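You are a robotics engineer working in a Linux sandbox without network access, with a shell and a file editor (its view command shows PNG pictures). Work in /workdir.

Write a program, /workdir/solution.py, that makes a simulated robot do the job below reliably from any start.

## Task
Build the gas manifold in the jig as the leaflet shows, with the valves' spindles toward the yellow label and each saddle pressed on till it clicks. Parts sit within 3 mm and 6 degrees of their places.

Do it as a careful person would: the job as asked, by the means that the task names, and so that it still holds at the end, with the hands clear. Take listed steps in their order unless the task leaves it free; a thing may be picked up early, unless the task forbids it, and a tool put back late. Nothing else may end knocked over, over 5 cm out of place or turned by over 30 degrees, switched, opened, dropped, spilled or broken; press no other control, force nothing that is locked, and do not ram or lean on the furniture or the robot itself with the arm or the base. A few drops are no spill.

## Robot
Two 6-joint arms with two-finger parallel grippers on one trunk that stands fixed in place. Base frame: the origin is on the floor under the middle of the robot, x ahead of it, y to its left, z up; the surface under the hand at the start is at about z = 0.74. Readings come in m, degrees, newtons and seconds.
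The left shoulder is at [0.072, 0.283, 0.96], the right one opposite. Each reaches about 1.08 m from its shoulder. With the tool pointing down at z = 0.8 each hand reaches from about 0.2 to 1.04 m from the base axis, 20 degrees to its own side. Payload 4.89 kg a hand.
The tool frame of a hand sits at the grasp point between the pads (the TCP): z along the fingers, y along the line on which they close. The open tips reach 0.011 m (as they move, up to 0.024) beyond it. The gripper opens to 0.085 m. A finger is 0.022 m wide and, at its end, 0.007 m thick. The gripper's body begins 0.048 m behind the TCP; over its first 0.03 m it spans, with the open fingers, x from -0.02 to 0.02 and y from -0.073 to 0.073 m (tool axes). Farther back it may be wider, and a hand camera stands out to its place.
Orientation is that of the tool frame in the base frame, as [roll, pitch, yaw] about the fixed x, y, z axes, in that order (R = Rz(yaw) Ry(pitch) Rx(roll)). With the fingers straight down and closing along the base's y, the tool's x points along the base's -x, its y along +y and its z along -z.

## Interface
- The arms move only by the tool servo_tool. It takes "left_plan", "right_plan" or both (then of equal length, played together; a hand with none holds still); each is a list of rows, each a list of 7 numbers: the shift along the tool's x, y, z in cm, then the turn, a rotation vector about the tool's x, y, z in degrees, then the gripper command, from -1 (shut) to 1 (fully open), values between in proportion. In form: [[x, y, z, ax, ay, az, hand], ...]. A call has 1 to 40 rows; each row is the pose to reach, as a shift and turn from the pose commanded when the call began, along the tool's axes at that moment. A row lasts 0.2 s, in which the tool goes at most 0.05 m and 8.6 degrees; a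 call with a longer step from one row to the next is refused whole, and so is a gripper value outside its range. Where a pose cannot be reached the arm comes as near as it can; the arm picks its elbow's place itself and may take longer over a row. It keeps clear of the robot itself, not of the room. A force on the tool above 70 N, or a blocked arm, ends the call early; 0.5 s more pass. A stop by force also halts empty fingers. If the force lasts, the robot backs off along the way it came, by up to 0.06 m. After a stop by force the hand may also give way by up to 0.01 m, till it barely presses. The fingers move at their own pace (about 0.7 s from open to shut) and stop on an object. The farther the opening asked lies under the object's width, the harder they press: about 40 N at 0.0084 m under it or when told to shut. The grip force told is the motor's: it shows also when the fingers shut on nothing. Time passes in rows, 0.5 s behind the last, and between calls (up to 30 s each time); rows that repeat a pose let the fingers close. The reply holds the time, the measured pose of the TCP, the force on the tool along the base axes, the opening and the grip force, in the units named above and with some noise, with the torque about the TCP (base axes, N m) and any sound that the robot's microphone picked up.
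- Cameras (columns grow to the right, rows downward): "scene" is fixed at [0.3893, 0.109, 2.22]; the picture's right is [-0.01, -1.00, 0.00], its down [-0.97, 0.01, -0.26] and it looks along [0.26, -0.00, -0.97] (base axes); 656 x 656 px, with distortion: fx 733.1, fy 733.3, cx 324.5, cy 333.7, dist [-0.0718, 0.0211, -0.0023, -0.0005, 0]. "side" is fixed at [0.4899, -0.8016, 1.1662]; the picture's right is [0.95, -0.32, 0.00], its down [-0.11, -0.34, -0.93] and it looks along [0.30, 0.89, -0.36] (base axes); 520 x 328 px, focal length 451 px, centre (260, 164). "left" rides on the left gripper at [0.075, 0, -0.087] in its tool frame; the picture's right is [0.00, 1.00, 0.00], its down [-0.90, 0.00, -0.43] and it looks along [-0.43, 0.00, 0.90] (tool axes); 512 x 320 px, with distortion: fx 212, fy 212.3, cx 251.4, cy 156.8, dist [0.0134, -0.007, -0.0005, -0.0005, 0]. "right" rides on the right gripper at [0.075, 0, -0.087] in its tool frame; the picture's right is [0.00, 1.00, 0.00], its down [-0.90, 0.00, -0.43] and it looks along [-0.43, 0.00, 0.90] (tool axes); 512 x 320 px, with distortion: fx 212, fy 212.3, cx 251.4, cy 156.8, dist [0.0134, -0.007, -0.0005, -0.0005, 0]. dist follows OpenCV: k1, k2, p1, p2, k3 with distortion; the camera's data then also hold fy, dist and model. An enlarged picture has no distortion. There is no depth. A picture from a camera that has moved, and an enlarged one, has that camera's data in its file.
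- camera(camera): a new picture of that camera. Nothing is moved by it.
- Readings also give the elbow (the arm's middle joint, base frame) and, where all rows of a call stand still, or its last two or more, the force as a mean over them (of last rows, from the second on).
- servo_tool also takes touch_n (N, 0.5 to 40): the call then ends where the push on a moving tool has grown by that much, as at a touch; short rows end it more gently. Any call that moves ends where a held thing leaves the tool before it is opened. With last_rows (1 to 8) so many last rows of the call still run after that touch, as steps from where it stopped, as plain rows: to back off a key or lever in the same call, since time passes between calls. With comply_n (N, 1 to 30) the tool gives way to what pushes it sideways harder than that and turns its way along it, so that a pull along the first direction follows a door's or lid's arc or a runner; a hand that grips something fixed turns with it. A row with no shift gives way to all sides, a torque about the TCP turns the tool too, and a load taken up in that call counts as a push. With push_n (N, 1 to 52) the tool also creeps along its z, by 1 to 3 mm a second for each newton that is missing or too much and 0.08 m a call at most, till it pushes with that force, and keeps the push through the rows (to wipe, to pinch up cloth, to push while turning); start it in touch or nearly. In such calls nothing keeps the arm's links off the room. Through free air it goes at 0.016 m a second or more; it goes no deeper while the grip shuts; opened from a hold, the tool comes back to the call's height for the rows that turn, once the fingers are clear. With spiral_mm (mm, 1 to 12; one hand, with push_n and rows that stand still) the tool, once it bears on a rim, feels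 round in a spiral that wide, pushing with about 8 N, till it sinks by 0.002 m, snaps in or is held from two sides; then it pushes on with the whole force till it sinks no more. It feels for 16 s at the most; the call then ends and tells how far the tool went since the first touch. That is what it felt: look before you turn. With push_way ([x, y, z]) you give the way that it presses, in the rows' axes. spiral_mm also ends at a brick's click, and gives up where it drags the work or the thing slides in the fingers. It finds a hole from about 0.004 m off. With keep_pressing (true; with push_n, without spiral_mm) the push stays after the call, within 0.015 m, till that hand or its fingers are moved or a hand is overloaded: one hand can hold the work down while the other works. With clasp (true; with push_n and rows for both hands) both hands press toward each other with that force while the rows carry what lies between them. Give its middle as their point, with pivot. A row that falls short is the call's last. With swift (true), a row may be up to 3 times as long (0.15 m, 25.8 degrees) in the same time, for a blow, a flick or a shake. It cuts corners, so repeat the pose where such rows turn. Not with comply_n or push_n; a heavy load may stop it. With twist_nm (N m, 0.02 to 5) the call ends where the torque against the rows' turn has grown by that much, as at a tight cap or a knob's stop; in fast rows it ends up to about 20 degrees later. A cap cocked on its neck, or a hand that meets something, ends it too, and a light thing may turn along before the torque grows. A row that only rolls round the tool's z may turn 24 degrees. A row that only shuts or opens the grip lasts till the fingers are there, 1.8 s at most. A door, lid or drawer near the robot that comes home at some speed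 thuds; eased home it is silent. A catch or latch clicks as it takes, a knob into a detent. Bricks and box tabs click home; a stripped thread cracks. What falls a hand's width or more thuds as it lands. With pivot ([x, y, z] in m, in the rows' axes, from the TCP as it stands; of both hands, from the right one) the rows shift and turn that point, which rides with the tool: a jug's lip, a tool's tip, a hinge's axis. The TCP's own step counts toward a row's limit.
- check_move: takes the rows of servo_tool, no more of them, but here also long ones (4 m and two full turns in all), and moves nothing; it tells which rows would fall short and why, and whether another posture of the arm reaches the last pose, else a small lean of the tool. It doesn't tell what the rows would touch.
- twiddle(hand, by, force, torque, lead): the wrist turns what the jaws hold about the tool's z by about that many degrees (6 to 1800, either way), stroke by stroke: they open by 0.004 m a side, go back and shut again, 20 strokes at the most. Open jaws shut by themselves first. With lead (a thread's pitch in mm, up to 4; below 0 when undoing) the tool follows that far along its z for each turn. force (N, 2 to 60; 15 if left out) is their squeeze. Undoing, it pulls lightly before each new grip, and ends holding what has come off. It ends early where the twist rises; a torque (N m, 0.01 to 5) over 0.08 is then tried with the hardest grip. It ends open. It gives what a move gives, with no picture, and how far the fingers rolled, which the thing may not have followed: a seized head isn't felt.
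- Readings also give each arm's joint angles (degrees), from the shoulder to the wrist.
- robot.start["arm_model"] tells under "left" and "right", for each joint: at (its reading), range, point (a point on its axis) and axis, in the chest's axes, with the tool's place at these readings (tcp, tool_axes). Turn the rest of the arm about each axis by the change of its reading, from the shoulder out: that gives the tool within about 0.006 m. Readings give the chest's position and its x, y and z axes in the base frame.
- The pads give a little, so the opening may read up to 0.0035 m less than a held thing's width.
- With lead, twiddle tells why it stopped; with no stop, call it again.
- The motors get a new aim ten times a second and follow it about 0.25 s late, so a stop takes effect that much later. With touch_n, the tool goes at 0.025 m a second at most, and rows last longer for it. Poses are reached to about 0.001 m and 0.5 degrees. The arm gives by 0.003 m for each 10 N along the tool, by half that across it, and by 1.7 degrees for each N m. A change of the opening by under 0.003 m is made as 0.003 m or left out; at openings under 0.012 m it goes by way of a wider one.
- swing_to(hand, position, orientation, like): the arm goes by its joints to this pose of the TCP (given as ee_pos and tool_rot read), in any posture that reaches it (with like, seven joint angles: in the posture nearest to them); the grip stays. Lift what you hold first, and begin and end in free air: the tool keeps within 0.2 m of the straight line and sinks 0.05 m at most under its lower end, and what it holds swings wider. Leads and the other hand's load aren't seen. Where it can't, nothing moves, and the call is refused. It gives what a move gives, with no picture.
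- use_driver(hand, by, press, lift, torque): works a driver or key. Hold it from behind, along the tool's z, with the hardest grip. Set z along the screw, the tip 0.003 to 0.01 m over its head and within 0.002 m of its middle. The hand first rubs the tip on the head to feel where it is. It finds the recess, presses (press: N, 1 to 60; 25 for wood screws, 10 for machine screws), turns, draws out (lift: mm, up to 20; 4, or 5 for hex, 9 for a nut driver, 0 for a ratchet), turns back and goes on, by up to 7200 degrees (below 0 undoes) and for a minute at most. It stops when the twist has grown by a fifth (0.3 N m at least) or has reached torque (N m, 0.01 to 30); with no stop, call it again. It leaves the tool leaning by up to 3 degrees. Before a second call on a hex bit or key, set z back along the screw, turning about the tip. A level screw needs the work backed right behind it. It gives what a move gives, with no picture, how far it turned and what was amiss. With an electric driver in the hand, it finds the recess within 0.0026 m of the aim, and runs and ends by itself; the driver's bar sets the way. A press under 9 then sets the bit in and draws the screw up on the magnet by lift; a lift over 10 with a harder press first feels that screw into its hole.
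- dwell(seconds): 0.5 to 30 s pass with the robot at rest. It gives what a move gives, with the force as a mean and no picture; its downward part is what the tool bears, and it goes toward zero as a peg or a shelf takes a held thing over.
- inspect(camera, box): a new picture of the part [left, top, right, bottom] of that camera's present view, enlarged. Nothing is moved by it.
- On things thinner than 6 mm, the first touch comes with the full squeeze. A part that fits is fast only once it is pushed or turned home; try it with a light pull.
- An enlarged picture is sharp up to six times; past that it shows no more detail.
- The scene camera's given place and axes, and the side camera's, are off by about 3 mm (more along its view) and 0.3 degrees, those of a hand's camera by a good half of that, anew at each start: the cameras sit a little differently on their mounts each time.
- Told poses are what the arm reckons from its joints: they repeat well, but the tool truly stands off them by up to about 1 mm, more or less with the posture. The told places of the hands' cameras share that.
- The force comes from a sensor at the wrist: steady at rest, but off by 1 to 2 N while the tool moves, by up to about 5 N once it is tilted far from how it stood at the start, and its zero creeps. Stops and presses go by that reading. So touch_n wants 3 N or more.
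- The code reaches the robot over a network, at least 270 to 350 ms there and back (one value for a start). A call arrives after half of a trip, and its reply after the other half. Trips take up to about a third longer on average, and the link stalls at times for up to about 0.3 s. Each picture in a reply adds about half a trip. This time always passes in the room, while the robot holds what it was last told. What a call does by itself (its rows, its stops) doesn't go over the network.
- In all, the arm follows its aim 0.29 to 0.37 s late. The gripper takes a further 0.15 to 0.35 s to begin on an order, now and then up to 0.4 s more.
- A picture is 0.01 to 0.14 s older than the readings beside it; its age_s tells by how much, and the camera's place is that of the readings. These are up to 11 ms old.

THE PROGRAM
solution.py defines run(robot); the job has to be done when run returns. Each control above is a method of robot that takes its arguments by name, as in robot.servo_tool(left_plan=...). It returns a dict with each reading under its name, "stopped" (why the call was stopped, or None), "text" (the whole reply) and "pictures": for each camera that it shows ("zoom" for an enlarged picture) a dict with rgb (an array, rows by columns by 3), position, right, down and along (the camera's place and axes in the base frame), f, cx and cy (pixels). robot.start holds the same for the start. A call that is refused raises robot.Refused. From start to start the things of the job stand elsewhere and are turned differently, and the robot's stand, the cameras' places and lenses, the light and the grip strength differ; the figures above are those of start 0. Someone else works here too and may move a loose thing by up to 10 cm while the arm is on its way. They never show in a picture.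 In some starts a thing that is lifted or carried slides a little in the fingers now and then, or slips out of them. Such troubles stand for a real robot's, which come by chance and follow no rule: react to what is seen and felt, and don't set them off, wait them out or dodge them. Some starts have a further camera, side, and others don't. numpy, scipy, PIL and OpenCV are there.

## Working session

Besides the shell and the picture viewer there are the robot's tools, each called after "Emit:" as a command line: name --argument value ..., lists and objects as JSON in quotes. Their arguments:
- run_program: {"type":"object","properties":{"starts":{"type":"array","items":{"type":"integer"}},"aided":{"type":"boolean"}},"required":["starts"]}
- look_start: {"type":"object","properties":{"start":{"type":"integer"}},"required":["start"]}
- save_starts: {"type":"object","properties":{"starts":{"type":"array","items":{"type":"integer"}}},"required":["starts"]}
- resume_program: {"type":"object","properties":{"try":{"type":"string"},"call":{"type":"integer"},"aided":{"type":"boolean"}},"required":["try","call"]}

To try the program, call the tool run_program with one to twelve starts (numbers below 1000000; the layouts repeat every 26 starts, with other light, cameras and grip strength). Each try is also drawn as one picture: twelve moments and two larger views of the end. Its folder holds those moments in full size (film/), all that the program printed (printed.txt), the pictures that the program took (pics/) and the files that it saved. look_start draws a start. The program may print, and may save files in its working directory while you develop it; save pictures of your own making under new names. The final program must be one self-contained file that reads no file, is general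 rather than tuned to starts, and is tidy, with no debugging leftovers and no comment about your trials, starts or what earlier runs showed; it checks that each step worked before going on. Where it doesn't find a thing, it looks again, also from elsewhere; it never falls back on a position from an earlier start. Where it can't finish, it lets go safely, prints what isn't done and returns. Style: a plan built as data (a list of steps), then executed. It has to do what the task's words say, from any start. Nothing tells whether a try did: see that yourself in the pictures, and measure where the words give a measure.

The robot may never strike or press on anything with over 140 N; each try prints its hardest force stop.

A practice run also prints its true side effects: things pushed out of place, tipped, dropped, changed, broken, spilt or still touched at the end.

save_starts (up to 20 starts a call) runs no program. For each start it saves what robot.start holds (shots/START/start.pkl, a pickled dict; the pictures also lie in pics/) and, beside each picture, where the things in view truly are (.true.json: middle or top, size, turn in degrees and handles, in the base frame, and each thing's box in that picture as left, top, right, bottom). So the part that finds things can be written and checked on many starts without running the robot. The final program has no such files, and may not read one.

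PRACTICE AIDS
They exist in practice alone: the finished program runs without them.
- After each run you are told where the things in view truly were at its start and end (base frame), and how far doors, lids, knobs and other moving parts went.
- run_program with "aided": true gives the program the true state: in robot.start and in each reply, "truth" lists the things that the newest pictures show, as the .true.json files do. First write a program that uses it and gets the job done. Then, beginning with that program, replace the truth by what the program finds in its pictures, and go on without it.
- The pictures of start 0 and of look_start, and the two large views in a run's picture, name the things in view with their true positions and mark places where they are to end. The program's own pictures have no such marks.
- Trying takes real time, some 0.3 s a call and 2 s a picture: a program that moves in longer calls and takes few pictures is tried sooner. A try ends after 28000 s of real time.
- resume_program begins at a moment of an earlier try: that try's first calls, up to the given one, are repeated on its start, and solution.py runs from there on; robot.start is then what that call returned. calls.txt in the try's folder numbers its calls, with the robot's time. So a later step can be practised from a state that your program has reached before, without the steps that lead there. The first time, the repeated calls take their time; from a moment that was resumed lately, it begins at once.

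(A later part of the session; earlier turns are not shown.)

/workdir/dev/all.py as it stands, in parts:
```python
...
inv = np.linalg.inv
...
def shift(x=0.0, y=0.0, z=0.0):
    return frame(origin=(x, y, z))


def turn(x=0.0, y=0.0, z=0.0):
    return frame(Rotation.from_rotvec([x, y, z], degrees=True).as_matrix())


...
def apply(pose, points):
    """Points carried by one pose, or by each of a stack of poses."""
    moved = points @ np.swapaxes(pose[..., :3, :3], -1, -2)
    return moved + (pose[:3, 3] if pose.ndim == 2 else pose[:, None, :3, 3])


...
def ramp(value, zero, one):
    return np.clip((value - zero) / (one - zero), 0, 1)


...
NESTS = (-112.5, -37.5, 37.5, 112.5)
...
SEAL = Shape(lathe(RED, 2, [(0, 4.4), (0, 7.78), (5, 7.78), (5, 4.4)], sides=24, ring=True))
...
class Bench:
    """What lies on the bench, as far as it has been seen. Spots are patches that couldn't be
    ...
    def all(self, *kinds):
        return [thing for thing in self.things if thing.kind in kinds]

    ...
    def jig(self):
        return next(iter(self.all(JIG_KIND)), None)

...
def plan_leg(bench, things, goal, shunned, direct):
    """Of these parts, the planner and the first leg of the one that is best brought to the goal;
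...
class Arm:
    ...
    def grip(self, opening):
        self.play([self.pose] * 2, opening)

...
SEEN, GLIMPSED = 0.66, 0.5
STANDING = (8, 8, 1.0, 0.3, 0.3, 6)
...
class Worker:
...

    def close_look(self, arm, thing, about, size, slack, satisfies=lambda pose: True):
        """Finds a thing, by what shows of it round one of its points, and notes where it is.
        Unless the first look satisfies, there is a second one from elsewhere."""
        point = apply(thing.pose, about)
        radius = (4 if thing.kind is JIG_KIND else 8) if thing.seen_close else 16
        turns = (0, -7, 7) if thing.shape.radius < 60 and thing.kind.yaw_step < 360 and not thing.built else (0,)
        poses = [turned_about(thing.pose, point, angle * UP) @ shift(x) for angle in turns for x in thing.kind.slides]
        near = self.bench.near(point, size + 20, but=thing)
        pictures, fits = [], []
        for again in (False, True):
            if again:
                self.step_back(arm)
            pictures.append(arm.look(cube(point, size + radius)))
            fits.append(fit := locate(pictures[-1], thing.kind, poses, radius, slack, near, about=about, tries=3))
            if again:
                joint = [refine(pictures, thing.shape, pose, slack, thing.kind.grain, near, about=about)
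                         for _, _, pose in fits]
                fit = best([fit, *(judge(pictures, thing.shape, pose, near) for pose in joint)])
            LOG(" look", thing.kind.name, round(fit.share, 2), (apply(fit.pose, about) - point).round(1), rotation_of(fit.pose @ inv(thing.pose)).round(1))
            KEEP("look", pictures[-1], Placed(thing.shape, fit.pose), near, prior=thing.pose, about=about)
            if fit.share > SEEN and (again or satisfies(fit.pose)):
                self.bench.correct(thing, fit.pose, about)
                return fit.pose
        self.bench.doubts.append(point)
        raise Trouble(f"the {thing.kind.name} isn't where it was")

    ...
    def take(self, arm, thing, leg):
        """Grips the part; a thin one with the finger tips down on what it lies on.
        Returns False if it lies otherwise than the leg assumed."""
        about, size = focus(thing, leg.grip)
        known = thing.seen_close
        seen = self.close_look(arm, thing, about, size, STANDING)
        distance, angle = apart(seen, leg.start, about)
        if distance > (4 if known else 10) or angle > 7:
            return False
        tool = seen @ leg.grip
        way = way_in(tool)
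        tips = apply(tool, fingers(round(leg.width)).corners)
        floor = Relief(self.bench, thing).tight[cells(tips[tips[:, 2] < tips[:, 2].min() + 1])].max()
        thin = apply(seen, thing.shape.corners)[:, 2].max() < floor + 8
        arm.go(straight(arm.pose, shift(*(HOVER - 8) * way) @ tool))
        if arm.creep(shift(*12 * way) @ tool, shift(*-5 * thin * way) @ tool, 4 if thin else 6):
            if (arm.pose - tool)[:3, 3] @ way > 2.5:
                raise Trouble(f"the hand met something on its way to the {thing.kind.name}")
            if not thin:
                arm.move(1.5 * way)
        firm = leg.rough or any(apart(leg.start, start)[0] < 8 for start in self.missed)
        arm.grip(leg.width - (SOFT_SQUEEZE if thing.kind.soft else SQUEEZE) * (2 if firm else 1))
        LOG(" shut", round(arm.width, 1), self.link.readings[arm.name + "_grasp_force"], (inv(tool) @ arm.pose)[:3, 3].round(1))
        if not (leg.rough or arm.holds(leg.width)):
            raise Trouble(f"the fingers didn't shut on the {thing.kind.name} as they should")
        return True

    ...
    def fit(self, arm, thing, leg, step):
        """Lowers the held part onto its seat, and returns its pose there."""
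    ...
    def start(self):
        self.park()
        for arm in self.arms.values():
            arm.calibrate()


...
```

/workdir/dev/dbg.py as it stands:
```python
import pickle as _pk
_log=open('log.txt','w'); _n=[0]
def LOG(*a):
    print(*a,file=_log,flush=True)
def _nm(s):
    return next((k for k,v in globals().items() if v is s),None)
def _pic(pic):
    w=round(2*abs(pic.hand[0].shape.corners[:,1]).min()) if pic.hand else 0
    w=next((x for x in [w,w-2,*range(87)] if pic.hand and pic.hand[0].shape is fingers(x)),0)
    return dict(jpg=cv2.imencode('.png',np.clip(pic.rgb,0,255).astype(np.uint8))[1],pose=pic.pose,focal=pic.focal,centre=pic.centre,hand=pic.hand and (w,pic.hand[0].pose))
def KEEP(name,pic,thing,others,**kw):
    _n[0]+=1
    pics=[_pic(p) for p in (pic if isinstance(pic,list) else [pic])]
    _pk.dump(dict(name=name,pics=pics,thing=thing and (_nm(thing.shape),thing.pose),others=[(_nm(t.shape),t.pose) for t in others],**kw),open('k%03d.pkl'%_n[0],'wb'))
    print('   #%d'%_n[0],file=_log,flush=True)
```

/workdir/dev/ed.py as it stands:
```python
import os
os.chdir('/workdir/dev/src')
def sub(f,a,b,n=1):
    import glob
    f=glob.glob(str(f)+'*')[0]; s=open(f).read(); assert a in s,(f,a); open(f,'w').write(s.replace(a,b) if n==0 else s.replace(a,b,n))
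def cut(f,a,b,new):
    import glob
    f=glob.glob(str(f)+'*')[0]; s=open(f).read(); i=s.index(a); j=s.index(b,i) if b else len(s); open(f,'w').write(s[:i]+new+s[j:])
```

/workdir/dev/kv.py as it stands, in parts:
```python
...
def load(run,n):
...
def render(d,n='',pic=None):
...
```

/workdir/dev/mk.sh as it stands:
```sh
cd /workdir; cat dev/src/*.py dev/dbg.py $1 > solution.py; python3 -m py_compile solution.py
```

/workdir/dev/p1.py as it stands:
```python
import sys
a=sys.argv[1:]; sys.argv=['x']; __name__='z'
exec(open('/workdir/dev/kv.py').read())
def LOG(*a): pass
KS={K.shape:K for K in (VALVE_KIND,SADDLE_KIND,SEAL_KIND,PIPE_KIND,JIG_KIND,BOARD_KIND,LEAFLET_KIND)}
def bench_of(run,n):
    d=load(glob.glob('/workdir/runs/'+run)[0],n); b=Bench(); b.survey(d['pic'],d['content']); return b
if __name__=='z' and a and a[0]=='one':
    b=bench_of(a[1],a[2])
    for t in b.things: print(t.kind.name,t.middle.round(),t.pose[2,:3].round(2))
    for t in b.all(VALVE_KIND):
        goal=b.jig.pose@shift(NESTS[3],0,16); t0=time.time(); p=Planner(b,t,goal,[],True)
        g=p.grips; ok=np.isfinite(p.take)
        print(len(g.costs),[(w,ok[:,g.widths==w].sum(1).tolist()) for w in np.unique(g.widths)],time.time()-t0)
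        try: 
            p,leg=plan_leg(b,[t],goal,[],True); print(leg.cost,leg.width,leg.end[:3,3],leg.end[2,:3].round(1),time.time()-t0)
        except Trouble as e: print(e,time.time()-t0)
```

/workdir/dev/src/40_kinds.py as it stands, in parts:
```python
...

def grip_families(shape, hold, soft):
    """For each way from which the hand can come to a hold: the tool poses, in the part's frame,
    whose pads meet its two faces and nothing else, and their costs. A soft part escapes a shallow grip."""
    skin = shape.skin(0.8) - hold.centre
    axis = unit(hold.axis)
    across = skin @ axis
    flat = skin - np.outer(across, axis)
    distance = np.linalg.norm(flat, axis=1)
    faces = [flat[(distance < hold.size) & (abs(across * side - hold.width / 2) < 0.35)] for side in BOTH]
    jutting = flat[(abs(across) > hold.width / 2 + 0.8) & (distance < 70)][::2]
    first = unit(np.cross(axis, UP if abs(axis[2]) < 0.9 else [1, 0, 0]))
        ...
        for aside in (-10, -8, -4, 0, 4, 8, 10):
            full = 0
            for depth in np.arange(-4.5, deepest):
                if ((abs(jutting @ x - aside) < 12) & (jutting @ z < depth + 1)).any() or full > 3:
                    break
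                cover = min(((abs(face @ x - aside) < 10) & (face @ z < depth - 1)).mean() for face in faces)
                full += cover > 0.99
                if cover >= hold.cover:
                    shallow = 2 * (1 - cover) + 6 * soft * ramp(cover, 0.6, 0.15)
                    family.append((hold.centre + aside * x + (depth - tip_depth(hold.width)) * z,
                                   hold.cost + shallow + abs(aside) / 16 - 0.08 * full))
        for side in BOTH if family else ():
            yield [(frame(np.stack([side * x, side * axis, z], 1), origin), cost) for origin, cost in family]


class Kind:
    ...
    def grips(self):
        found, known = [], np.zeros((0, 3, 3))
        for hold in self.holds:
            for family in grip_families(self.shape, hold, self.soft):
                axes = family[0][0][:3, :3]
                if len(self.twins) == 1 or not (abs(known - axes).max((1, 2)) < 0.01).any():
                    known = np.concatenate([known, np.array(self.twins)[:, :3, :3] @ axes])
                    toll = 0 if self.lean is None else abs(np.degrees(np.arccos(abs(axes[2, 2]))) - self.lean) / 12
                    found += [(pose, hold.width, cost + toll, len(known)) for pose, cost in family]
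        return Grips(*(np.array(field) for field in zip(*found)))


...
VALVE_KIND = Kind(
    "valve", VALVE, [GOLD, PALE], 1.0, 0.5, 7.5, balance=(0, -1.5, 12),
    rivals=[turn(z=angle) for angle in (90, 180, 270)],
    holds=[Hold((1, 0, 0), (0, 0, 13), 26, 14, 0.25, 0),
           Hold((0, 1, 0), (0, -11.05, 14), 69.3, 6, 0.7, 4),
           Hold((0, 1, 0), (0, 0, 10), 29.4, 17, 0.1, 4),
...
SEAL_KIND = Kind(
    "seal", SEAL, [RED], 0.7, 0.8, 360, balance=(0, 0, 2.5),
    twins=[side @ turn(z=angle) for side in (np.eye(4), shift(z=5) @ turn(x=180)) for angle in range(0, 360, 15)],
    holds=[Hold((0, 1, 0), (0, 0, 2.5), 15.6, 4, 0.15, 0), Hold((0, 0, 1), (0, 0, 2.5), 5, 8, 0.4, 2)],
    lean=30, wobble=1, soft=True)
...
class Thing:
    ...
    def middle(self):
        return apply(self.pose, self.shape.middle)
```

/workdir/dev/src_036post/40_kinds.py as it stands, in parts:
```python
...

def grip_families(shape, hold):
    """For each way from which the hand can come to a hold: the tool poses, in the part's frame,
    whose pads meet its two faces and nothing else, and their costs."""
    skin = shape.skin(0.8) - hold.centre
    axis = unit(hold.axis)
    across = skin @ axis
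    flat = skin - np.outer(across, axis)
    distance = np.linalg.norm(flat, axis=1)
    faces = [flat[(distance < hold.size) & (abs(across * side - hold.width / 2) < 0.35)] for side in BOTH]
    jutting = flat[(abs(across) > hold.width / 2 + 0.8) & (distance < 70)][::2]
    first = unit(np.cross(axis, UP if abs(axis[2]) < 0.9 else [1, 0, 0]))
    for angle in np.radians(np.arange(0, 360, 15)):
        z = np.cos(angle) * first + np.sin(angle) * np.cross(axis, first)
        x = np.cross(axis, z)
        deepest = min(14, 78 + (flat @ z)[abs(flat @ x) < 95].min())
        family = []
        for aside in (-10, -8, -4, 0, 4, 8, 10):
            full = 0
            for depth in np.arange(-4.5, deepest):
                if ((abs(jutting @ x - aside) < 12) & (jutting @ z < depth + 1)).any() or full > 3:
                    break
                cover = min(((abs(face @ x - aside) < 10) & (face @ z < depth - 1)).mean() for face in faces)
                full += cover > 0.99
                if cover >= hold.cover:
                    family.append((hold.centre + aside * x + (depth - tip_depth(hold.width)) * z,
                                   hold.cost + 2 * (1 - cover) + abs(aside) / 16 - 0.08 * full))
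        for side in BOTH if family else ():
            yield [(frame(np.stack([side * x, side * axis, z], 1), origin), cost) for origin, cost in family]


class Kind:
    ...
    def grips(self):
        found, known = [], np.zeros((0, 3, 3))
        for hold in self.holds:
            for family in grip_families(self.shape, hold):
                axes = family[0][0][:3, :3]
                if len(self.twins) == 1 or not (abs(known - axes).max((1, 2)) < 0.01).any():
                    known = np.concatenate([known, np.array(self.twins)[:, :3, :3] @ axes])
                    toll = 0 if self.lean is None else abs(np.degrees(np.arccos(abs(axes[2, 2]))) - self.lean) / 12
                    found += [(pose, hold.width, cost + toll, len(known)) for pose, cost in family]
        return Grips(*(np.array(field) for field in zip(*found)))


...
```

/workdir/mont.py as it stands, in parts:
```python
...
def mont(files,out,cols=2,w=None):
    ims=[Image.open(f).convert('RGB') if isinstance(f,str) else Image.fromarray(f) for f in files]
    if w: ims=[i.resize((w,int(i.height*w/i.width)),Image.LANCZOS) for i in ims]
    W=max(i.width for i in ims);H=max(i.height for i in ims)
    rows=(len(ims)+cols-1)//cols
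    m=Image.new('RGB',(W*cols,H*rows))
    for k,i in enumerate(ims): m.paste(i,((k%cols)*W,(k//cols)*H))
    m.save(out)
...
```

```bash
cd /workdir; for r in 030_start138 030_start88; do echo $r; sh dev/lg.sh $r all | sed -n '/LEG.*pipe on/,/LEG.*saddle 1/p' | cut -c1-200 | head -32; done; sed -n 95,246p dev/src/50_bench.py
```

```text
030_start138
LEG t 566.8 pipe on the valves L [700 84] w 16.24 c 0.1 tilt [0 0] 
 look pipe 0.96 [0.5 -0.2 0.1] [-0.1 0 -0] #41
 shut 16.8 37.8 [0.4 -0.5 -0.3]
 hand 0.93 [-0.3 -0.3 2.8] [0 -1 0.1] 16.8 #42
 look jig 0.83 [0 -0.1 0.2] [0 0 0.2] #43
 lowered False [0.7 -0.3 -0.5] [-0.8, 0.9, -0.2]
 look pipe 0.97 [0.5 -0.2 -2.2] [-1.8 0 -0.3] #44
 look pipe 0.96 [0.7 -0.4 -3] [-2 -0.1 -0.2] #45
LEG t 616.7 pipe on the valves L [831 98] w 16.24 c 0.0 tilt [13 15] 
 look pipe 0.97 [-0.4 1.1 0.7] [0 -0.3 -0] #46
 look pipe 0.95 [-0.1 1 1.7] [0.6 -0.9 -0.2] #47
 look pipe 0.95 [0.3 -0.1 -0.2] [0 0 -0.2] #48
 shut 16.8 38.0 [-0.1 0.1 -0.6]
 hand 0.95 [-0.9 -0.1 0] [0 2 -0] 16.8 #49
 look jig 0.84 [-0.4 0 0.1] [0 0 0] #50
 lowered False [0.8 0.3 -0.8] [-0.9, 0.8, -0.5]
 look pipe 0.97 [0.5 1 -1.9] [-2.1 -0.2 -0.3] #51
 look pipe 0.95 [0.7 1 -1.5] [-1.7 -0.9 -0.5] #52
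LEG t 649.9 pipe on the valves L [831 100] w 16.24 c -0.1 tilt [13 15] 
 look pipe 0.97 [-0.1 0.1 -0.7] [-0.4 0.1 0.2] #53
 look pipe 0.94 [0 0.1 -0.3] [0 -1.1 0] #54
 look pipe 0.95 [0.2 0 -0] [0 0 -0.2] #55
 shut 16.8 37.3 [0.1 0.2 0.1]
 hand 0.96 [-0.6 -0.2 -0.9] [0 2.3 -0.1] 16.8 #56
 look jig 0.84 [-0.2 0.4 0] [0 0 -0] #57
 lowered False [0.3 -0.2 -0.6] [2.2, 1.1, 1.0]
 look pipe 0.96 [0.6 0.9 -0.3] [-1.4 0 -0.5] #58
LEG t 679.9 saddle 1 over its valve L [842 399] w 25.6 c 1.8 tilt [15 15] 
030_start88
LEG t 601.5 pipe on the valves L [672 -181] w 16.24 c 0.1 tilt [0 0] 
 look pipe 0.97 [0.5 0.7 -0.3] [0 0 0] #46
 shut 16.8 42.9 [-0.1 -0.6 0.2]
 hand 0.95 [0.5 -0.1 2.1] [0 -0.8 -0.1] 16.8 #47
 look jig 0.81 [-0.3 0.5 0.3] [0 0 0.1] #48
 lowered False [0.4 0.3 -0.6] [0.2, -0.9, -0.4]
 look pipe 0.97 [0.6 0.4 -1.8] [-1.3 0 -0.2] #49
 look pipe 0.97 [0.6 0.1 -2.5] [-1.6 0.1 -0.2] #50
LEG t 653.5 pipe on the valves L [830 100] w 16.24 c -0.1 tilt [13 15] 
 look pipe 0.95 [0 1.1 0.6] [-0.1 -0.1 0.1] #51
 look pipe 0.95 [0.1 1.2 1] [0.1 -0.5 -0] #52
 look pipe 0.96 [0.2 -0.2 -0.3] [0 0 -0.2] #53
 shut 16.8 43.9 [-0.1 0.2 -0.3]
 hand 0.96 [-0.4 0 -1] [0.1 2.8 -0.3] 16.8 #54
 look jig 0.79 [-0.1 0.2 0.1] [0 0 -0] #55
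 lowered False [-0.1 0 -0.8] [0.6, -0.8, 1.5]
 look pipe 0.97 [0 1.6 -1.3] [-1.6 0.2 -0.1] #56
 look pipe 0.96 [-0.1 0.7 0.1] [-0.3 -1 -0.1] #57
LEG t 684.2 saddle 1 over its valve L [708 168] w 25.6 c 5.2 tilt [-45 45] 

    def add_examined(self, thing):
        """Adds a thing that was taken for clutter from afar."""
        thing.seen_close = True
        self.things.append(thing)
        _, labels, stats, centres = cv2.connectedComponentsWithStats(np.uint8(self.clutter))
        distances = np.linalg.norm(centres[:, ::-1] + BENCH_AREA[0] - thing.middle[:2], axis=1)
        self.clutter &= ~((stats[:, cv2.CC_STAT_AREA] < 4000) & (distances < 70))[labels]

    def correct(self, thing, pose, about):
        """Notes a pose seen from close by. What is built follows the jig, and what was only
        surveyed shares the survey's error."""
        offset = apply(pose, about) - apply(thing.pose, about)
        for other in self.things:
            if thing.kind is JIG_KIND and other.built:
                other.pose = pose @ inv(thing.pose) @ other.pose
            elif not (thing.seen_close or other.seen_close or other is thing) and np.linalg.norm(offset) < 12:
                other.pose = shift(*offset[:2]) @ other.pose
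        thing.pose, thing.seen_close = pose, True

    def forget_loose(self):
        self.things = [thing for thing in self.things if thing.built or thing.kind in (JIG_KIND, LEAFLET_KIND)]
        self.spots = []
        self.bare[:] = self.clutter[:] = False

    def survey(self, view, content):
        """Adds the things that a top view shows, and notes where the bench is bare or cluttered."""
        if self.jig:
            fit = locate(view, JIG_KIND, [self.jig.pose], 20, LYING, self.near(self.jig.middle, 0, self.jig))
            if fit.share > 0.7 and fit.evidence > 200:
                aligned = shift(*(self.jig.pose - fit.pose)[:2, 3]) @ view.pose
                view = Picture(view.rgb, aligned, view.focal, view.centre)
                self.check_built(view, content)
        colours = colour_maps(cv2.GaussianBlur(view.rgb, (0, 0), 0.7)) > 0.5
        green = cv2.morphologyEx(np.uint8(colours[GREEN] & content), cv2.MORPH_OPEN, disc(2))
        top = self.bench_top(green) & content
        odd = top & ~colours[GREEN]
        for leaflet in self.all(LEAFLET_KIND):
            fit = locate(view, LEAFLET_KIND, [leaflet.pose], 30, LYING)
            LOG(' leaflet', round(fit.share, 2), round(fit.evidence), (fit.pose - leaflet.pose)[:2, 3].round(1))
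            if fit.share > 0.5 and fit.evidence > 200:
                leaflet.pose = fit.pose
        self.find_large(view, LEAFLET_KIND, odd & colours[PALE], 90, 8000, 110, range(-122, -57, 4))
        sought = odd & ~view.silhouette(self.all(LEAFLET_KIND), 7)
        bulky, huge = (cv2.morphologyEx(np.uint8(sought), cv2.MORPH_OPEN, disc(radius / TOP_GRAIN))
                       for radius in (28, 65))
        sought &= huge == 0
        sought[:int(BEYOND_REACH / TOP_GRAIN)] = False
        for kind, *sizes in ((JIG_KIND, 100, 1500, 45), (BOARD_KIND, 40, 2500, 25), (PIPE_KIND, 120, 1500, 110)):
            mask = sought & colours[kind.colours].any(0) & ~view.silhouette(self.things, 4)
            self.find_large(view, kind, mask, *sizes)
        if self.jig and not self.all(PIPE_KIND):
            self.find_pipe_on_jig(view)
        bulky &= ~view.silhouette(self.things, 20)
        self.find_small(view, sought & (colours[RED] | (cv2.dilate(bulky, disc(10)) == 0)), colours)
        unknown = np.uint8(odd & ~view.silhouette(self.things, 6))
        self.top |= to_grid(top)
        self.bare |= to_grid(green > 0)
        self.clutter |= to_grid(cv2.morphologyEx(unknown, cv2.MORPH_OPEN, disc(2)) > 0)
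        self.clutter &= ~self.bare

    def check_built(self, view, content):
        """Forgets built parts that no longer show on their seats, as long as nothing covers or holds them."""
        built = [thing for thing in self.things if thing.built]
        for thing in [thing for thing in built if thing.kind is PIPE_KIND] or built:
            place = view.project(apply(thing.pose, thing.shape.corners))
            if (view.holds(place).all() and content[tuple(place.astype(int).T[::-1])].all()
                    and all(other.kind is not SADDLE_KIND for other in built)):
                near = self.near(thing.middle, 20, thing)
                pose = locate(view, thing.kind, [thing.pose], 2, (1, 1, 0.1, 0.1, 0.1, 0.5), near, tries=1).pose
                score = search(view, thing.shape, [pose], 0, thing.kind.grain, near)[0].score / thing.kind.plain
                LOG(' check', thing.kind.name, round(score, 2)) if score < 0.7 else 0
                if score < FOUND:
                    self.things.remove(thing)

    @staticmethod
    def bench_top(green):
        """The convex region round the large green patches."""
        _, labels, stats, _ = cv2.connectedComponentsWithStats(green)
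        large = np.flatnonzero(stats[1:, cv2.CC_STAT_AREA] > 0.05 * green.sum()) + 1
        top = np.zeros_like(green)
        if len(large):
            cv2.fillConvexPoly(top, cv2.convexHull(cv2.findNonZero(np.uint8(np.isin(labels, large)))), 1)
        return cv2.erode(top, disc(4)) > 0

    def floor_at(self, view, pixel):
        """The height of what a pixel shows: of a thing that a part can lie on, or else of the bench."""
        ray = view.rays(pixel[None])
        reach = view.cast([thing for thing in self.things if thing.built or not thing.kind.holds], ray)[0][0]
        return BENCH_Z if np.isinf(reach) else view.eye[2] + reach * ray[0, 2]

    def match_at(self, view, kind, pixel, radius, rests, yaws=None, floor=BENCH_Z):
        """The best match of a kind that lies in one of these ways near a pixel."""
        poses = []
        for rest in rests:
            place = view.on_plane(pixel, (floor + apply(rest, kind.shape.middle)[2]) * UP)
            poses += [shift(*place[:2], floor) @ turn(z=yaw) @ rest for yaw in yaws or np.arange(0, 360, kind.yaw_step)]
        _, share, pose = locate(view, kind, poses, radius, LYING, tries=3)
        return Match(share * search(view, kind.shape, [pose], 0, kind.grain)[0].score / kind.plain, pose)

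    def find_large(self, view, kind, mask, scale, least, radius, yaws=None):
        if self.all(kind):
            return
        found = Match(FOUND, None)
        for rests in filter(None, ([kind.usual], [rest for _, rest in kind.rests])):
            for pixel, _ in zip(peaks_of(mask, scale, least), range(4)):
                if found.score < SURE:
                    found = max(found, self.match_at(view, kind, pixel, radius, rests, yaws), key=score_of)
        LOG(' big', kind.name, round(found.score, 2), found.pose is not None and found.pose[:2, 3].round())
        if found.pose is not None:
            self.things.append(Thing(kind, found.pose))

    def find_pipe_on_jig(self, view):
        seated = self.jig.pose @ PIPE_SEAT
        poses = [seated @ turn(z=yaw) @ shift(z=11) @ turn(x=roll) @ shift(z=-11)
                 for yaw in range(-20, 21, 2) for roll in range(0, 360, 45)]
        fit = locate(view, PIPE_KIND, poses, 60, (10, 10, 2, 20, 2, 5), axes=seated[:3, :3], tries=5)
        LOG(' pipe on jig', round(fit.share, 2), round(fit.evidence), (inv(seated) @ fit.pose)[:3, 3].round(), rotation_of(inv(seated) @ fit.pose).round())
        if fit.share > 0.8 and fit.evidence > 400:
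            self.things.append(Thing(PIPE_KIND, fit.pose))

    def find_small(self, view, odd, colours):
        """Explains what is left, patch by patch, as seals, valves or saddles, or notes it as a spot."""
        left = ~view.silhouette(self.things, 4)
        for colour in (GOLD, RED):
            left |= colours[colour] & ~view.silhouette(self.things, 4, colour)
        left &= odd
        for kinds, mask, radius in (([SEAL_KIND], colours[RED], 8), ([VALVE_KIND, SADDLE_KIND], ~colours[RED], 18)):
            for pixel in peaks_of(left & mask, 9, 25):
                u, v = np.round(pixel).astype(int)
                if (left & mask)[max(v - 16, 0):v + 17, max(u - 16, 0):u + 17].sum() * TOP_GRAIN ** 2 < 25:
                    continue
                floor = self.floor_at(view, pixel)
                point = view.on_plane(pixel, (floor + 8) * UP)
                (score, pose), kind = self.best_small(view, kinds, pixel, radius, floor)
                LOG(' small', kind.name, round(score, 2), pose[:3, 3].round())
                found = Thing(kind, pose)
                if score < FOUND or self.on_jig(point) or any(np.linalg.norm(point - at) < 40 for at in self.doubts):
                    self.spots.append(Spot(score, point, kinds))
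                elif all(np.linalg.norm(found.middle - old.middle) > 9 + 0.4 * kind.shape.radius
                         for old in self.all(kind)):
                    self.things.append(found)
                    left &= ~view.silhouette([found], 4)

    def best_small(self, view, kinds, pixel, radius, floor):
        matches = [(self.match_at(view, kind, pixel, radius, [kind.usual], floor=floor), kind) for kind in kinds]
        if max(match.score for match, _ in matches) < SURE:
            matches += [(self.match_at(view, kind, pixel, radius, [rest for _, rest in kind.rests], floor=floor), kind)
                        for kind in kinds]
        return max(matches, key=lambda pair: pair[0].score)
```

```bash
cd /workdir; cat > dev/q8.py <<'EOF'
import glob,re
from collections import defaultdict
D=defaultdict(list); G=defaultdict(list)
for r in sorted(glob.glob('/workdir/runs/0*/log.txt')):
    run=r.split('/')[-2]
    if run[:3]<'023': continue
    L=[l for l in open(r).read().split('\n')]
    last=None
    for i,l in enumerate(L):
        m=re.match(r' look (\w+) ([\d.]+)',l)
        if m: last=(m[1],float(m[2]),L[i+1].strip()); G[m[1]].append(float(m[2]))
        if "isn't where it was" in l and last: D[last[0]].append((last[1],run[:3]+'_'+run[9:],last[2]))
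import numpy as np
for k in D: print(k,[' '.join(map(str,x)) for x in sorted(D[k])])
for k in G: print(k,np.histogram(G[k],np.arange(0,1.01,.1))[0])
EOF
python3 dev/q8.py
```

```text
seal ['0.24 024_56 #45', '0.44 023_10 #33', '0.51 024_58 #31', '0.56 031_79 #62', '0.57 035_106 #50', '0.6 031_64 #34', '0.63 037_132 #36', '0.64 037_132 #41']
valve ['0.0 035_106 #15', '0.01 037_111 #7', '0.01 037_130 #7', '0.02 031_61 #7', '0.02 031_82 #3', '0.02 035_109 #7', '0.02 035_90 #7', '0.04 033_63 #19', '0.08 037_131 #3', '0.2 037_113 #13', '0.28 023_11 #3', '0.47 024_56 #9', '0.52 031_80 #7', '0.59 024_59 #17']
saddle ['0.0 031_78 #54', '0.02 030_88 #63', '0.06 030_116 #60', '0.07 023_54 #44', '0.17 031_80 #63']
valve [ 18   2   2   1   2   3   0  78 513 108]
jig [  0   0   0   0   0   0   0  28 339  78]
seal [  0   0   3   2   3   5  12  20 166 301]
saddle [  7   3   0   0   0   0   1   2  51 401]
pipe [  0   0   0   0   0   0   0   0   0 102]
```

```bash
cd /workdir; cat > /tmp/v.py <<'EOF'
import sys; sys.argv=['x']
exec(open('/workdir/dev/p1.py').read())
L=[('024_start56',45),('023_start10',33),('024_start58',31),('031_start79',62),('035_start106',50),('031_start64',34),('024_start56',9),('031_start80',7),('024_start59',17),('023_start11',3)]
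mont([render(load('/workdir/runs/'+r,n),r[:3]+r[8:]) for r,n in L],'/workdir/v/a.png',4,400)
EOF
python3 /tmp/v.py
```

```text
(no output)
```

View /workdir/v/a.png

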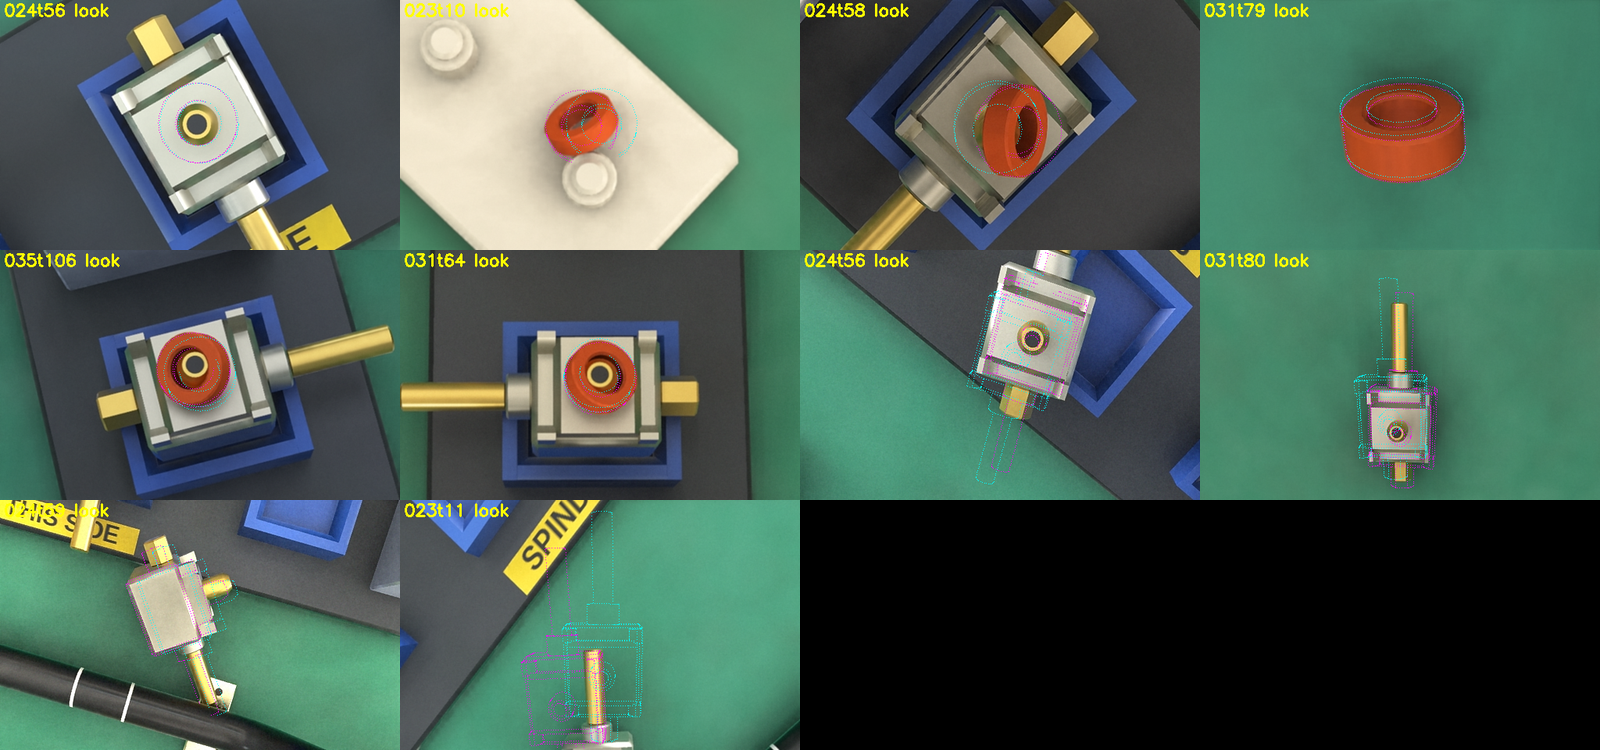

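```bash
cd /workdir; cat > /tmp/e.py <<'EOF'
exec(open('/workdir/dev/ed.py').read())
sub(90,'''    def close_look(self, arm, thing, about, size, slack, satisfies=lambda pose: True):
        """Finds a thing, by what shows of it round one of its points, and notes where it is.
        Unless the first look satisfies, there is a second one from elsewhere."""''','''    def close_look(self, arm, thing, about, size, slack, satisfies=lambda pose: True, least=SEEN):
        """Finds a thing, by what shows of it round one of its points, and notes where it is. Unless the
        first look satisfies, there is a second one from elsewhere, in which the least share has to show."""''')
sub(90,"            if fit.share > SEEN and (again or satisfies(fit.pose)):","            if fit.share > least if again else fit.share > SEEN and satisfies(fit.pose):")
sub(90,"        seen = self.close_look(arm, thing, about, size, STANDING)\n","        least = GLIMPSED if known and thing.kind is SEAL_KIND else SEEN\n        seen = self.close_look(arm, thing, about, size, STANDING, least=least)\n")
sub(90,"            if fit.share > least if again else fit.share > SEEN and satisfies(fit.pose):","            if fit.share > (least if again else SEEN) and (again or satisfies(fit.pose)):")
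EOF
python3 /tmp/e.py; sh dev/final.sh; sh dev/mk.sh; cat > dev/d8.py <<'EOF'
# what the planner does with a seal on edge
import sys; sys.argv=['x']
exec(open('/workdir/dev/p1.py').read())
d=load('/workdir/runs/037_start132',1)
b=Bench(); b.things=[Thing(KS[o.shape],o.pose) for o in d["O"]]; b.top[20:-20,20:-20]=True; b.bare|=b.top&~b.clutter; J=b.jig.pose
for t,x in zip(b.all(VALVE_KIND),NESTS): t.pose=J@shift(x,0,16); t.built=True
goal=J@shift(NESTS[3],0,46)
def show(t):
    t0=time.time(); p,leg=plan_leg(b,[t],goal,[],True); T=inv(leg.grip)
    print('cost %.1f'%leg.cost,'w',leg.width,'centre',apply(T,SEAL.middle).round(1),'axis',T[:3,2].round(2),'final',leg.final,'rough',leg.rough,'tilt',np.degrees(np.arcsin([(leg.start@leg.grip)[2,0],(leg.end@leg.grip)[2,0]])).round(),'%.0fs'%(time.time()-t0)); return leg
for t in b.all(SEAL_KIND): show(t)
t=b.all(SEAL_KIND)[0]
for o in b.all(SEAL_KIND)[1:]: b.things.remove(o)
for pose in [load('/workdir/runs/037_start132',34)['T'].pose]+[shift(x,y,747.8)@turn(z=a)@turn(y=90) for x,y,a in ((900,-100,0),(900,-100,60),(1000,0,20),(1000,-100,100),(740,-50,90))]:
    t.pose=pose; print(t.middle.round())
    for k in range(3):
        leg=show(t); t.pose=leg.end
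        if leg.final: break
EOF
python3 dev/d8.py
```

```text
2113 lines
cost 2.2 w 15.6 centre [-8.  0. 20.] axis [ 0.5  -0.   -0.87] final True rough False tilt [30. 30.] 2s
cost 2.2 w 15.6 centre [-8.  0. 21.] axis [ 0.5  -0.   -0.87] final True rough False tilt [30. 30.] 1s
cost 2.4 w 15.6 centre [-4.  0. 22.] axis [ 0.5  -0.   -0.87] final True rough False tilt [30. 30.] 1s
cost 2.4 w 15.6 centre [-4.  0. 22.] axis [ 0.5  -0.   -0.87] final True rough False tilt [30. 30.] 1s
[ 953. -305.  758.]
cost 13.2 w 15.6 centre [-4.  0. 25.] axis [-0.5   0.   -0.87] final True rough False tilt [ 60. -30.] 1s
[ 902. -100.  748.]
cost 4.8 w 15.6 centre [ 0.  0. 21.] axis [ 0.97 -0.   -0.26] final False rough True tilt [-15.  45.] 7s
cost 2.1 w 15.6 centre [-8.  0. 21.] axis [ 0.5  -0.   -0.87] final True rough False tilt [ 0. 30.] 1s
[901. -98. 748.]
cost 6.9 w 15.6 centre [-8.  0. 23.] axis [-0.5   0.   -0.87] final True rough False tilt [ 60. -30.] 1s
[1.002e+03 1.000e+00 7.480e+02]
cost 8.0 w 16.0 centre [-12.    0.   24.5] axis [0.76 0.3  0.58] final False rough True tilt [ 38. -15.] 5s
cost 2.7 w 15.6 centre [-4.  0. 22.] axis [ 0.5  -0.   -0.87] final True rough False tilt [-11.  30.] 1s
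[1000.  -98.  748.]
cost 7.0 w 18.0 centre [-4.9 -0.  21.3] axis [ 0.55 -0.42  0.72] final False rough True tilt [52. -0.] 5s
cost 2.6 w 15.6 centre [-4.  0. 22.] axis [ 0.5  -0.   -0.87] final True rough False tilt [-14.  30.] 1s
[740. -48. 748.]
cost 11.8 w 15.6 centre [-4.  0. 24.] axis [ 0.87 -0.   -0.5 ] final True rough False tilt [-30.  60.] 1s
```

```bash
cd /workdir; cat > /tmp/e.py <<'EOF'
exec(open('/workdir/dev/ed.py').read())
sub(40,"def grip_families(shape, hold, soft):","def grip_families(shape, hold):")
sub(40,'''and their costs. A soft part escapes a shallow grip."""''','''and their costs."""''')
sub(40,'''                    shallow = 2 * (1 - cover) + 6 * soft * ramp(cover, 0.6, 0.15)
''','')
sub(40,"hold.cost + shallow + abs","hold.cost + 2 * (1 - cover) + abs")
sub(40,"grip_families(self.shape, hold, self.soft):","grip_families(self.shape, hold):")
sub(40,"15.6, 4, 0.15, 0)","15.6, 4, 0.45, 0)")
EOF
python3 /tmp/e.py; sh dev/mk.sh; cat dev/p2.py; (timeout 500 python3 dev/d8.py > /tmp/a.txt 2>&1 & timeout 500 python3 dev/d5.py 035_start89 > /tmp/b.txt 2>&1; wait); cat /tmp/a.txt /tmp/b.txt
```

```text
import sys
A=sys.argv[1:]; sys.argv=['x']
exec(open('/workdir/dev/p1.py').read())
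from scipy.spatial import cKDTree
import copy
def scenario(b0,K,rng):
    b=copy.copy(b0); b.things=[copy.copy(t) for t in b0.things]; J=b.jig.pose
    def build(kind,seats):
        for t,s in zip(b.loose(kind),seats): t.pose=J@s; t.built=True
    n=rng.integers(4); stage=[VALVE_KIND,SEAL_KIND,SADDLE_KIND].index(K)
    build(VALVE_KIND,[shift(x,0,16) for x in NESTS][:n if stage==0 else 4])
    if stage>=1: build(SEAL_KIND,[shift(x,0,42) for x in NESTS][:n if stage==1 else 4])
    if stage>=2: build(PIPE_KIND,[PIPE_SEAT]); build(SADDLE_KIND,[shift(x,0,35.8) for x in NESTS][:n])
    t=b.loose(K)[0]; seat=shift(NESTS[n],0,(16,46,37.5)[stage]); src=t.middle; dst=(J@seat)[:3,3]
    tree=cKDTree(np.concatenate([apply(o.pose,o.shape.skin(2)) for o in b.things if o is not t]))
    while True:
        s=np.clip(rng.uniform(-0.3,1.5),0,1); p=src+(dst-src)*s+rng.normal(0,40,3)
        w=np.array([r[0] for r in K.rests])**2; rest=K.rests[rng.choice(len(w),p=w/w.sum())][1]
        z=BENCH_Z+(8.2 if (abs(apply(inv(J),p)[:2])<(204,40)).all() else 0)
        for o in b.all(BOARD_KIND):
            if (abs(apply(inv(o.pose),p)[:2])<(84,28)).all(): z=BENCH_Z+8
        if (abs(apply(inv(J),p)[0]-np.array([*NESTS,-165,-175,160]))<20).any() and abs(apply(inv(J),p)[1])<22: continue
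        pose=shift(p[0],p[1],z)@turn(z=rng.uniform(0,360))@rest; sk=apply(pose,K.shape.skin(2))
        if tree.query(sk[sk[:,2]>z+2])[0].min()>1.5 and b.top[cells(sk)].all(): break
    b.bare=b.bare|(b.top&~b.clutter); t.pose=pose
    return b,t,J@seat
if A[0]=='mc':
    K=dict(v=VALVE_KIND,r=SEAL_KIND,s=SADDLE_KIND)[A[1]]; rng=np.random.default_rng(int(A[3]))
    B=[bench_of(r,1) for r in ('018_start11','018_start9','018_start12')]; bad=0; T=0; legs=[]
    for i in range(int(A[2])):
        b,t,goal=scenario(B[i%3],K,rng); t0=time.time()
        out=''; sh=[]
        for k in range(4):
            plan=plan_leg(b,[t],goal,[],True)
            if plan: legs.append(round(plan[1].cost)); out+=' ok'*(k>0)+(' %d open %s %s w%.1f'%(i,apply(inv(b.jig.pose),t.middle).round(),t.pose[2,:3].round(1),plan[1].width))*(plan[1].rough); break
            if k==0: out='%d %s %s'%(i,apply(inv(b.jig.pose),t.middle).round(),t.pose[2,:3].round(1))
            try: S=Nudger(b,t,sh).best_stroke(); sh.append((S.side,S.start))
            except Trouble: out+=' STUCK'; bad+=1; break
            d=S.offset; t.pose=shift(*d)@t.pose; out+=' o%d %s'%(S.opening,(d@b.jig.pose[:3,:3])[:2].round())
        else: bad+=1
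        if out: print(out,'%.0fs'%(time.time()-t0),flush=True)
        T=max(T,time.time()-t0)
    print('bad',bad,'of',A[2],'tmax %.0f'%T,'costs',np.percentile(legs,[25,50,75,95]))
cost 2.2 w 15.6 centre [-8.  0. 20.] axis [ 0.5  -0.   -0.87] final True rough False tilt [30. 30.] 2s
cost 2.2 w 15.6 centre [-8.  0. 21.] axis [ 0.5  -0.   -0.87] final True rough False tilt [30. 30.] 1s
cost 2.4 w 15.6 centre [-4.  0. 22.] axis [ 0.5  -0.   -0.87] final True rough False tilt [30. 30.] 1s
cost 2.4 w 15.6 centre [-4.  0. 22.] axis [ 0.5  -0.   -0.87] final True rough False tilt [30. 30.] 1s
[ 953. -305.  758.]
cost 7.5 w 16.0 centre [-2.5 -0.1 26.5] axis [-0.91 -0.18  0.37] final False rough True tilt [-22.  45.] 7s
cost 2.7 w 15.6 centre [-8.  0. 21.] axis [ 0.5  -0.   -0.87] final True rough False tilt [ 5. 30.] 1s
[ 902. -100.  748.]
cost 4.8 w 15.6 centre [ 0.  0. 21.] axis [ 0.97 -0.   -0.26] final False rough True tilt [-15.  45.] 7s
cost 2.1 w 15.6 centre [-8.  0. 21.] axis [ 0.5  -0.   -0.87] final True rough False tilt [ 0. 30.] 1s
[901. -98. 748.]
cost 5.6 w 15.6 centre [-8.  0. 23.] axis [-0.5   0.   -0.87] final True rough False tilt [ 60. -30.] 0s
[1.002e+03 1.000e+00 7.480e+02]
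cost 8.0 w 16.0 centre [-12.    0.   24.5] axis [0.76 0.3  0.58] final False rough True tilt [ 38. -15.] 5s
cost 2.7 w 15.6 centre [-4.  0. 22.] axis [ 0.5  -0.   -0.87] final True rough False tilt [-11.  30.] 1s
[1000.  -98.  748.]
cost 7.0 w 18.0 centre [-4.9 -0.  21.3] axis [ 0.55 -0.42  0.72] final False rough True tilt [52. -0.] 5s
cost 2.6 w 15.6 centre [-4.  0. 22.] axis [ 0.5  -0.   -0.87] final True rough False tilt [-14.  30.] 1s
[740. -48. 748.]
cost 3.6 w 15.6 centre [-8.  0. 23.] axis [-0.71  0.   -0.71] final False rough True tilt [ 45. -15.] 9s
cost 2.1 w 15.6 centre [-8.  0. 21.] axis [ 0.5  -0.   -0.87] final True rough False tilt [ 0. 30.] 1s
[879.  47. 740.]
(-111, -36)  rough aside [ -6. -23.   0.] 7s
(-112, -45)  ok aside [  0. -16.   0.] 1s
(-37, -31)  ok aside [  0. -28.   0.] 1s
(37, 30)  rough aside [-0.  8. -0.] 5s
(139.5, -11.6)  o55 [  0. -48.] z[-0. -0. -1.] ok 9s
(142, 5)  o30 [  0. -24.] z[-0. -0. -1.] o30 [  0. -48.] z[-0.   0.3 -1. ] ok 17s
(143, 20)  o55 [-0. 48.] z[-0. -0. -1.] rough 13s
(-141, 0)  o55 [-0. 48.] z[-0. -0. -1.] rough 11s
(-140, -15)  o55 [-0. 24.] z[ 0.  -0.3 -1. ] o55 [  0. -16.] z[-0.   0.3 -1. ] o55 [-0.  8.] z[-0.   0.3 -1. ] 20s
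(-143, 18)  STUCK 7s
(-44, -32)  o80 [ 8. -2.] z[-0. -0. -1.] ok aside [  0. -24.   0.] 16s
(-37, -31)  ok aside [  0. -28.   0.] 1s
(30, -36)  o0 [8. 0.] z[ 0.3  0.  -1. ] ok aside [  0. -24.   0.] 24s
(135, 39)  o80 [46. 13.] z[-0.2 -0.1 -1. ] rough 29s
(112, 31)  o80 [46. 13.] z[-0.2 -0.1 -1. ] STUCK 28s
(37, 30)  rough aside [-0.  8. -0.] 6s
(-177, 22)  STUCK 10s
(178, 0)  rough 5s
(160, -37)  rough 6s
(-160, 37)  o80 [-46.  12.] z[ 0.3 -0.1 -1. ] ok 15s
(0, 0)  ok 0s
(-11, 10)  ok 0s
```

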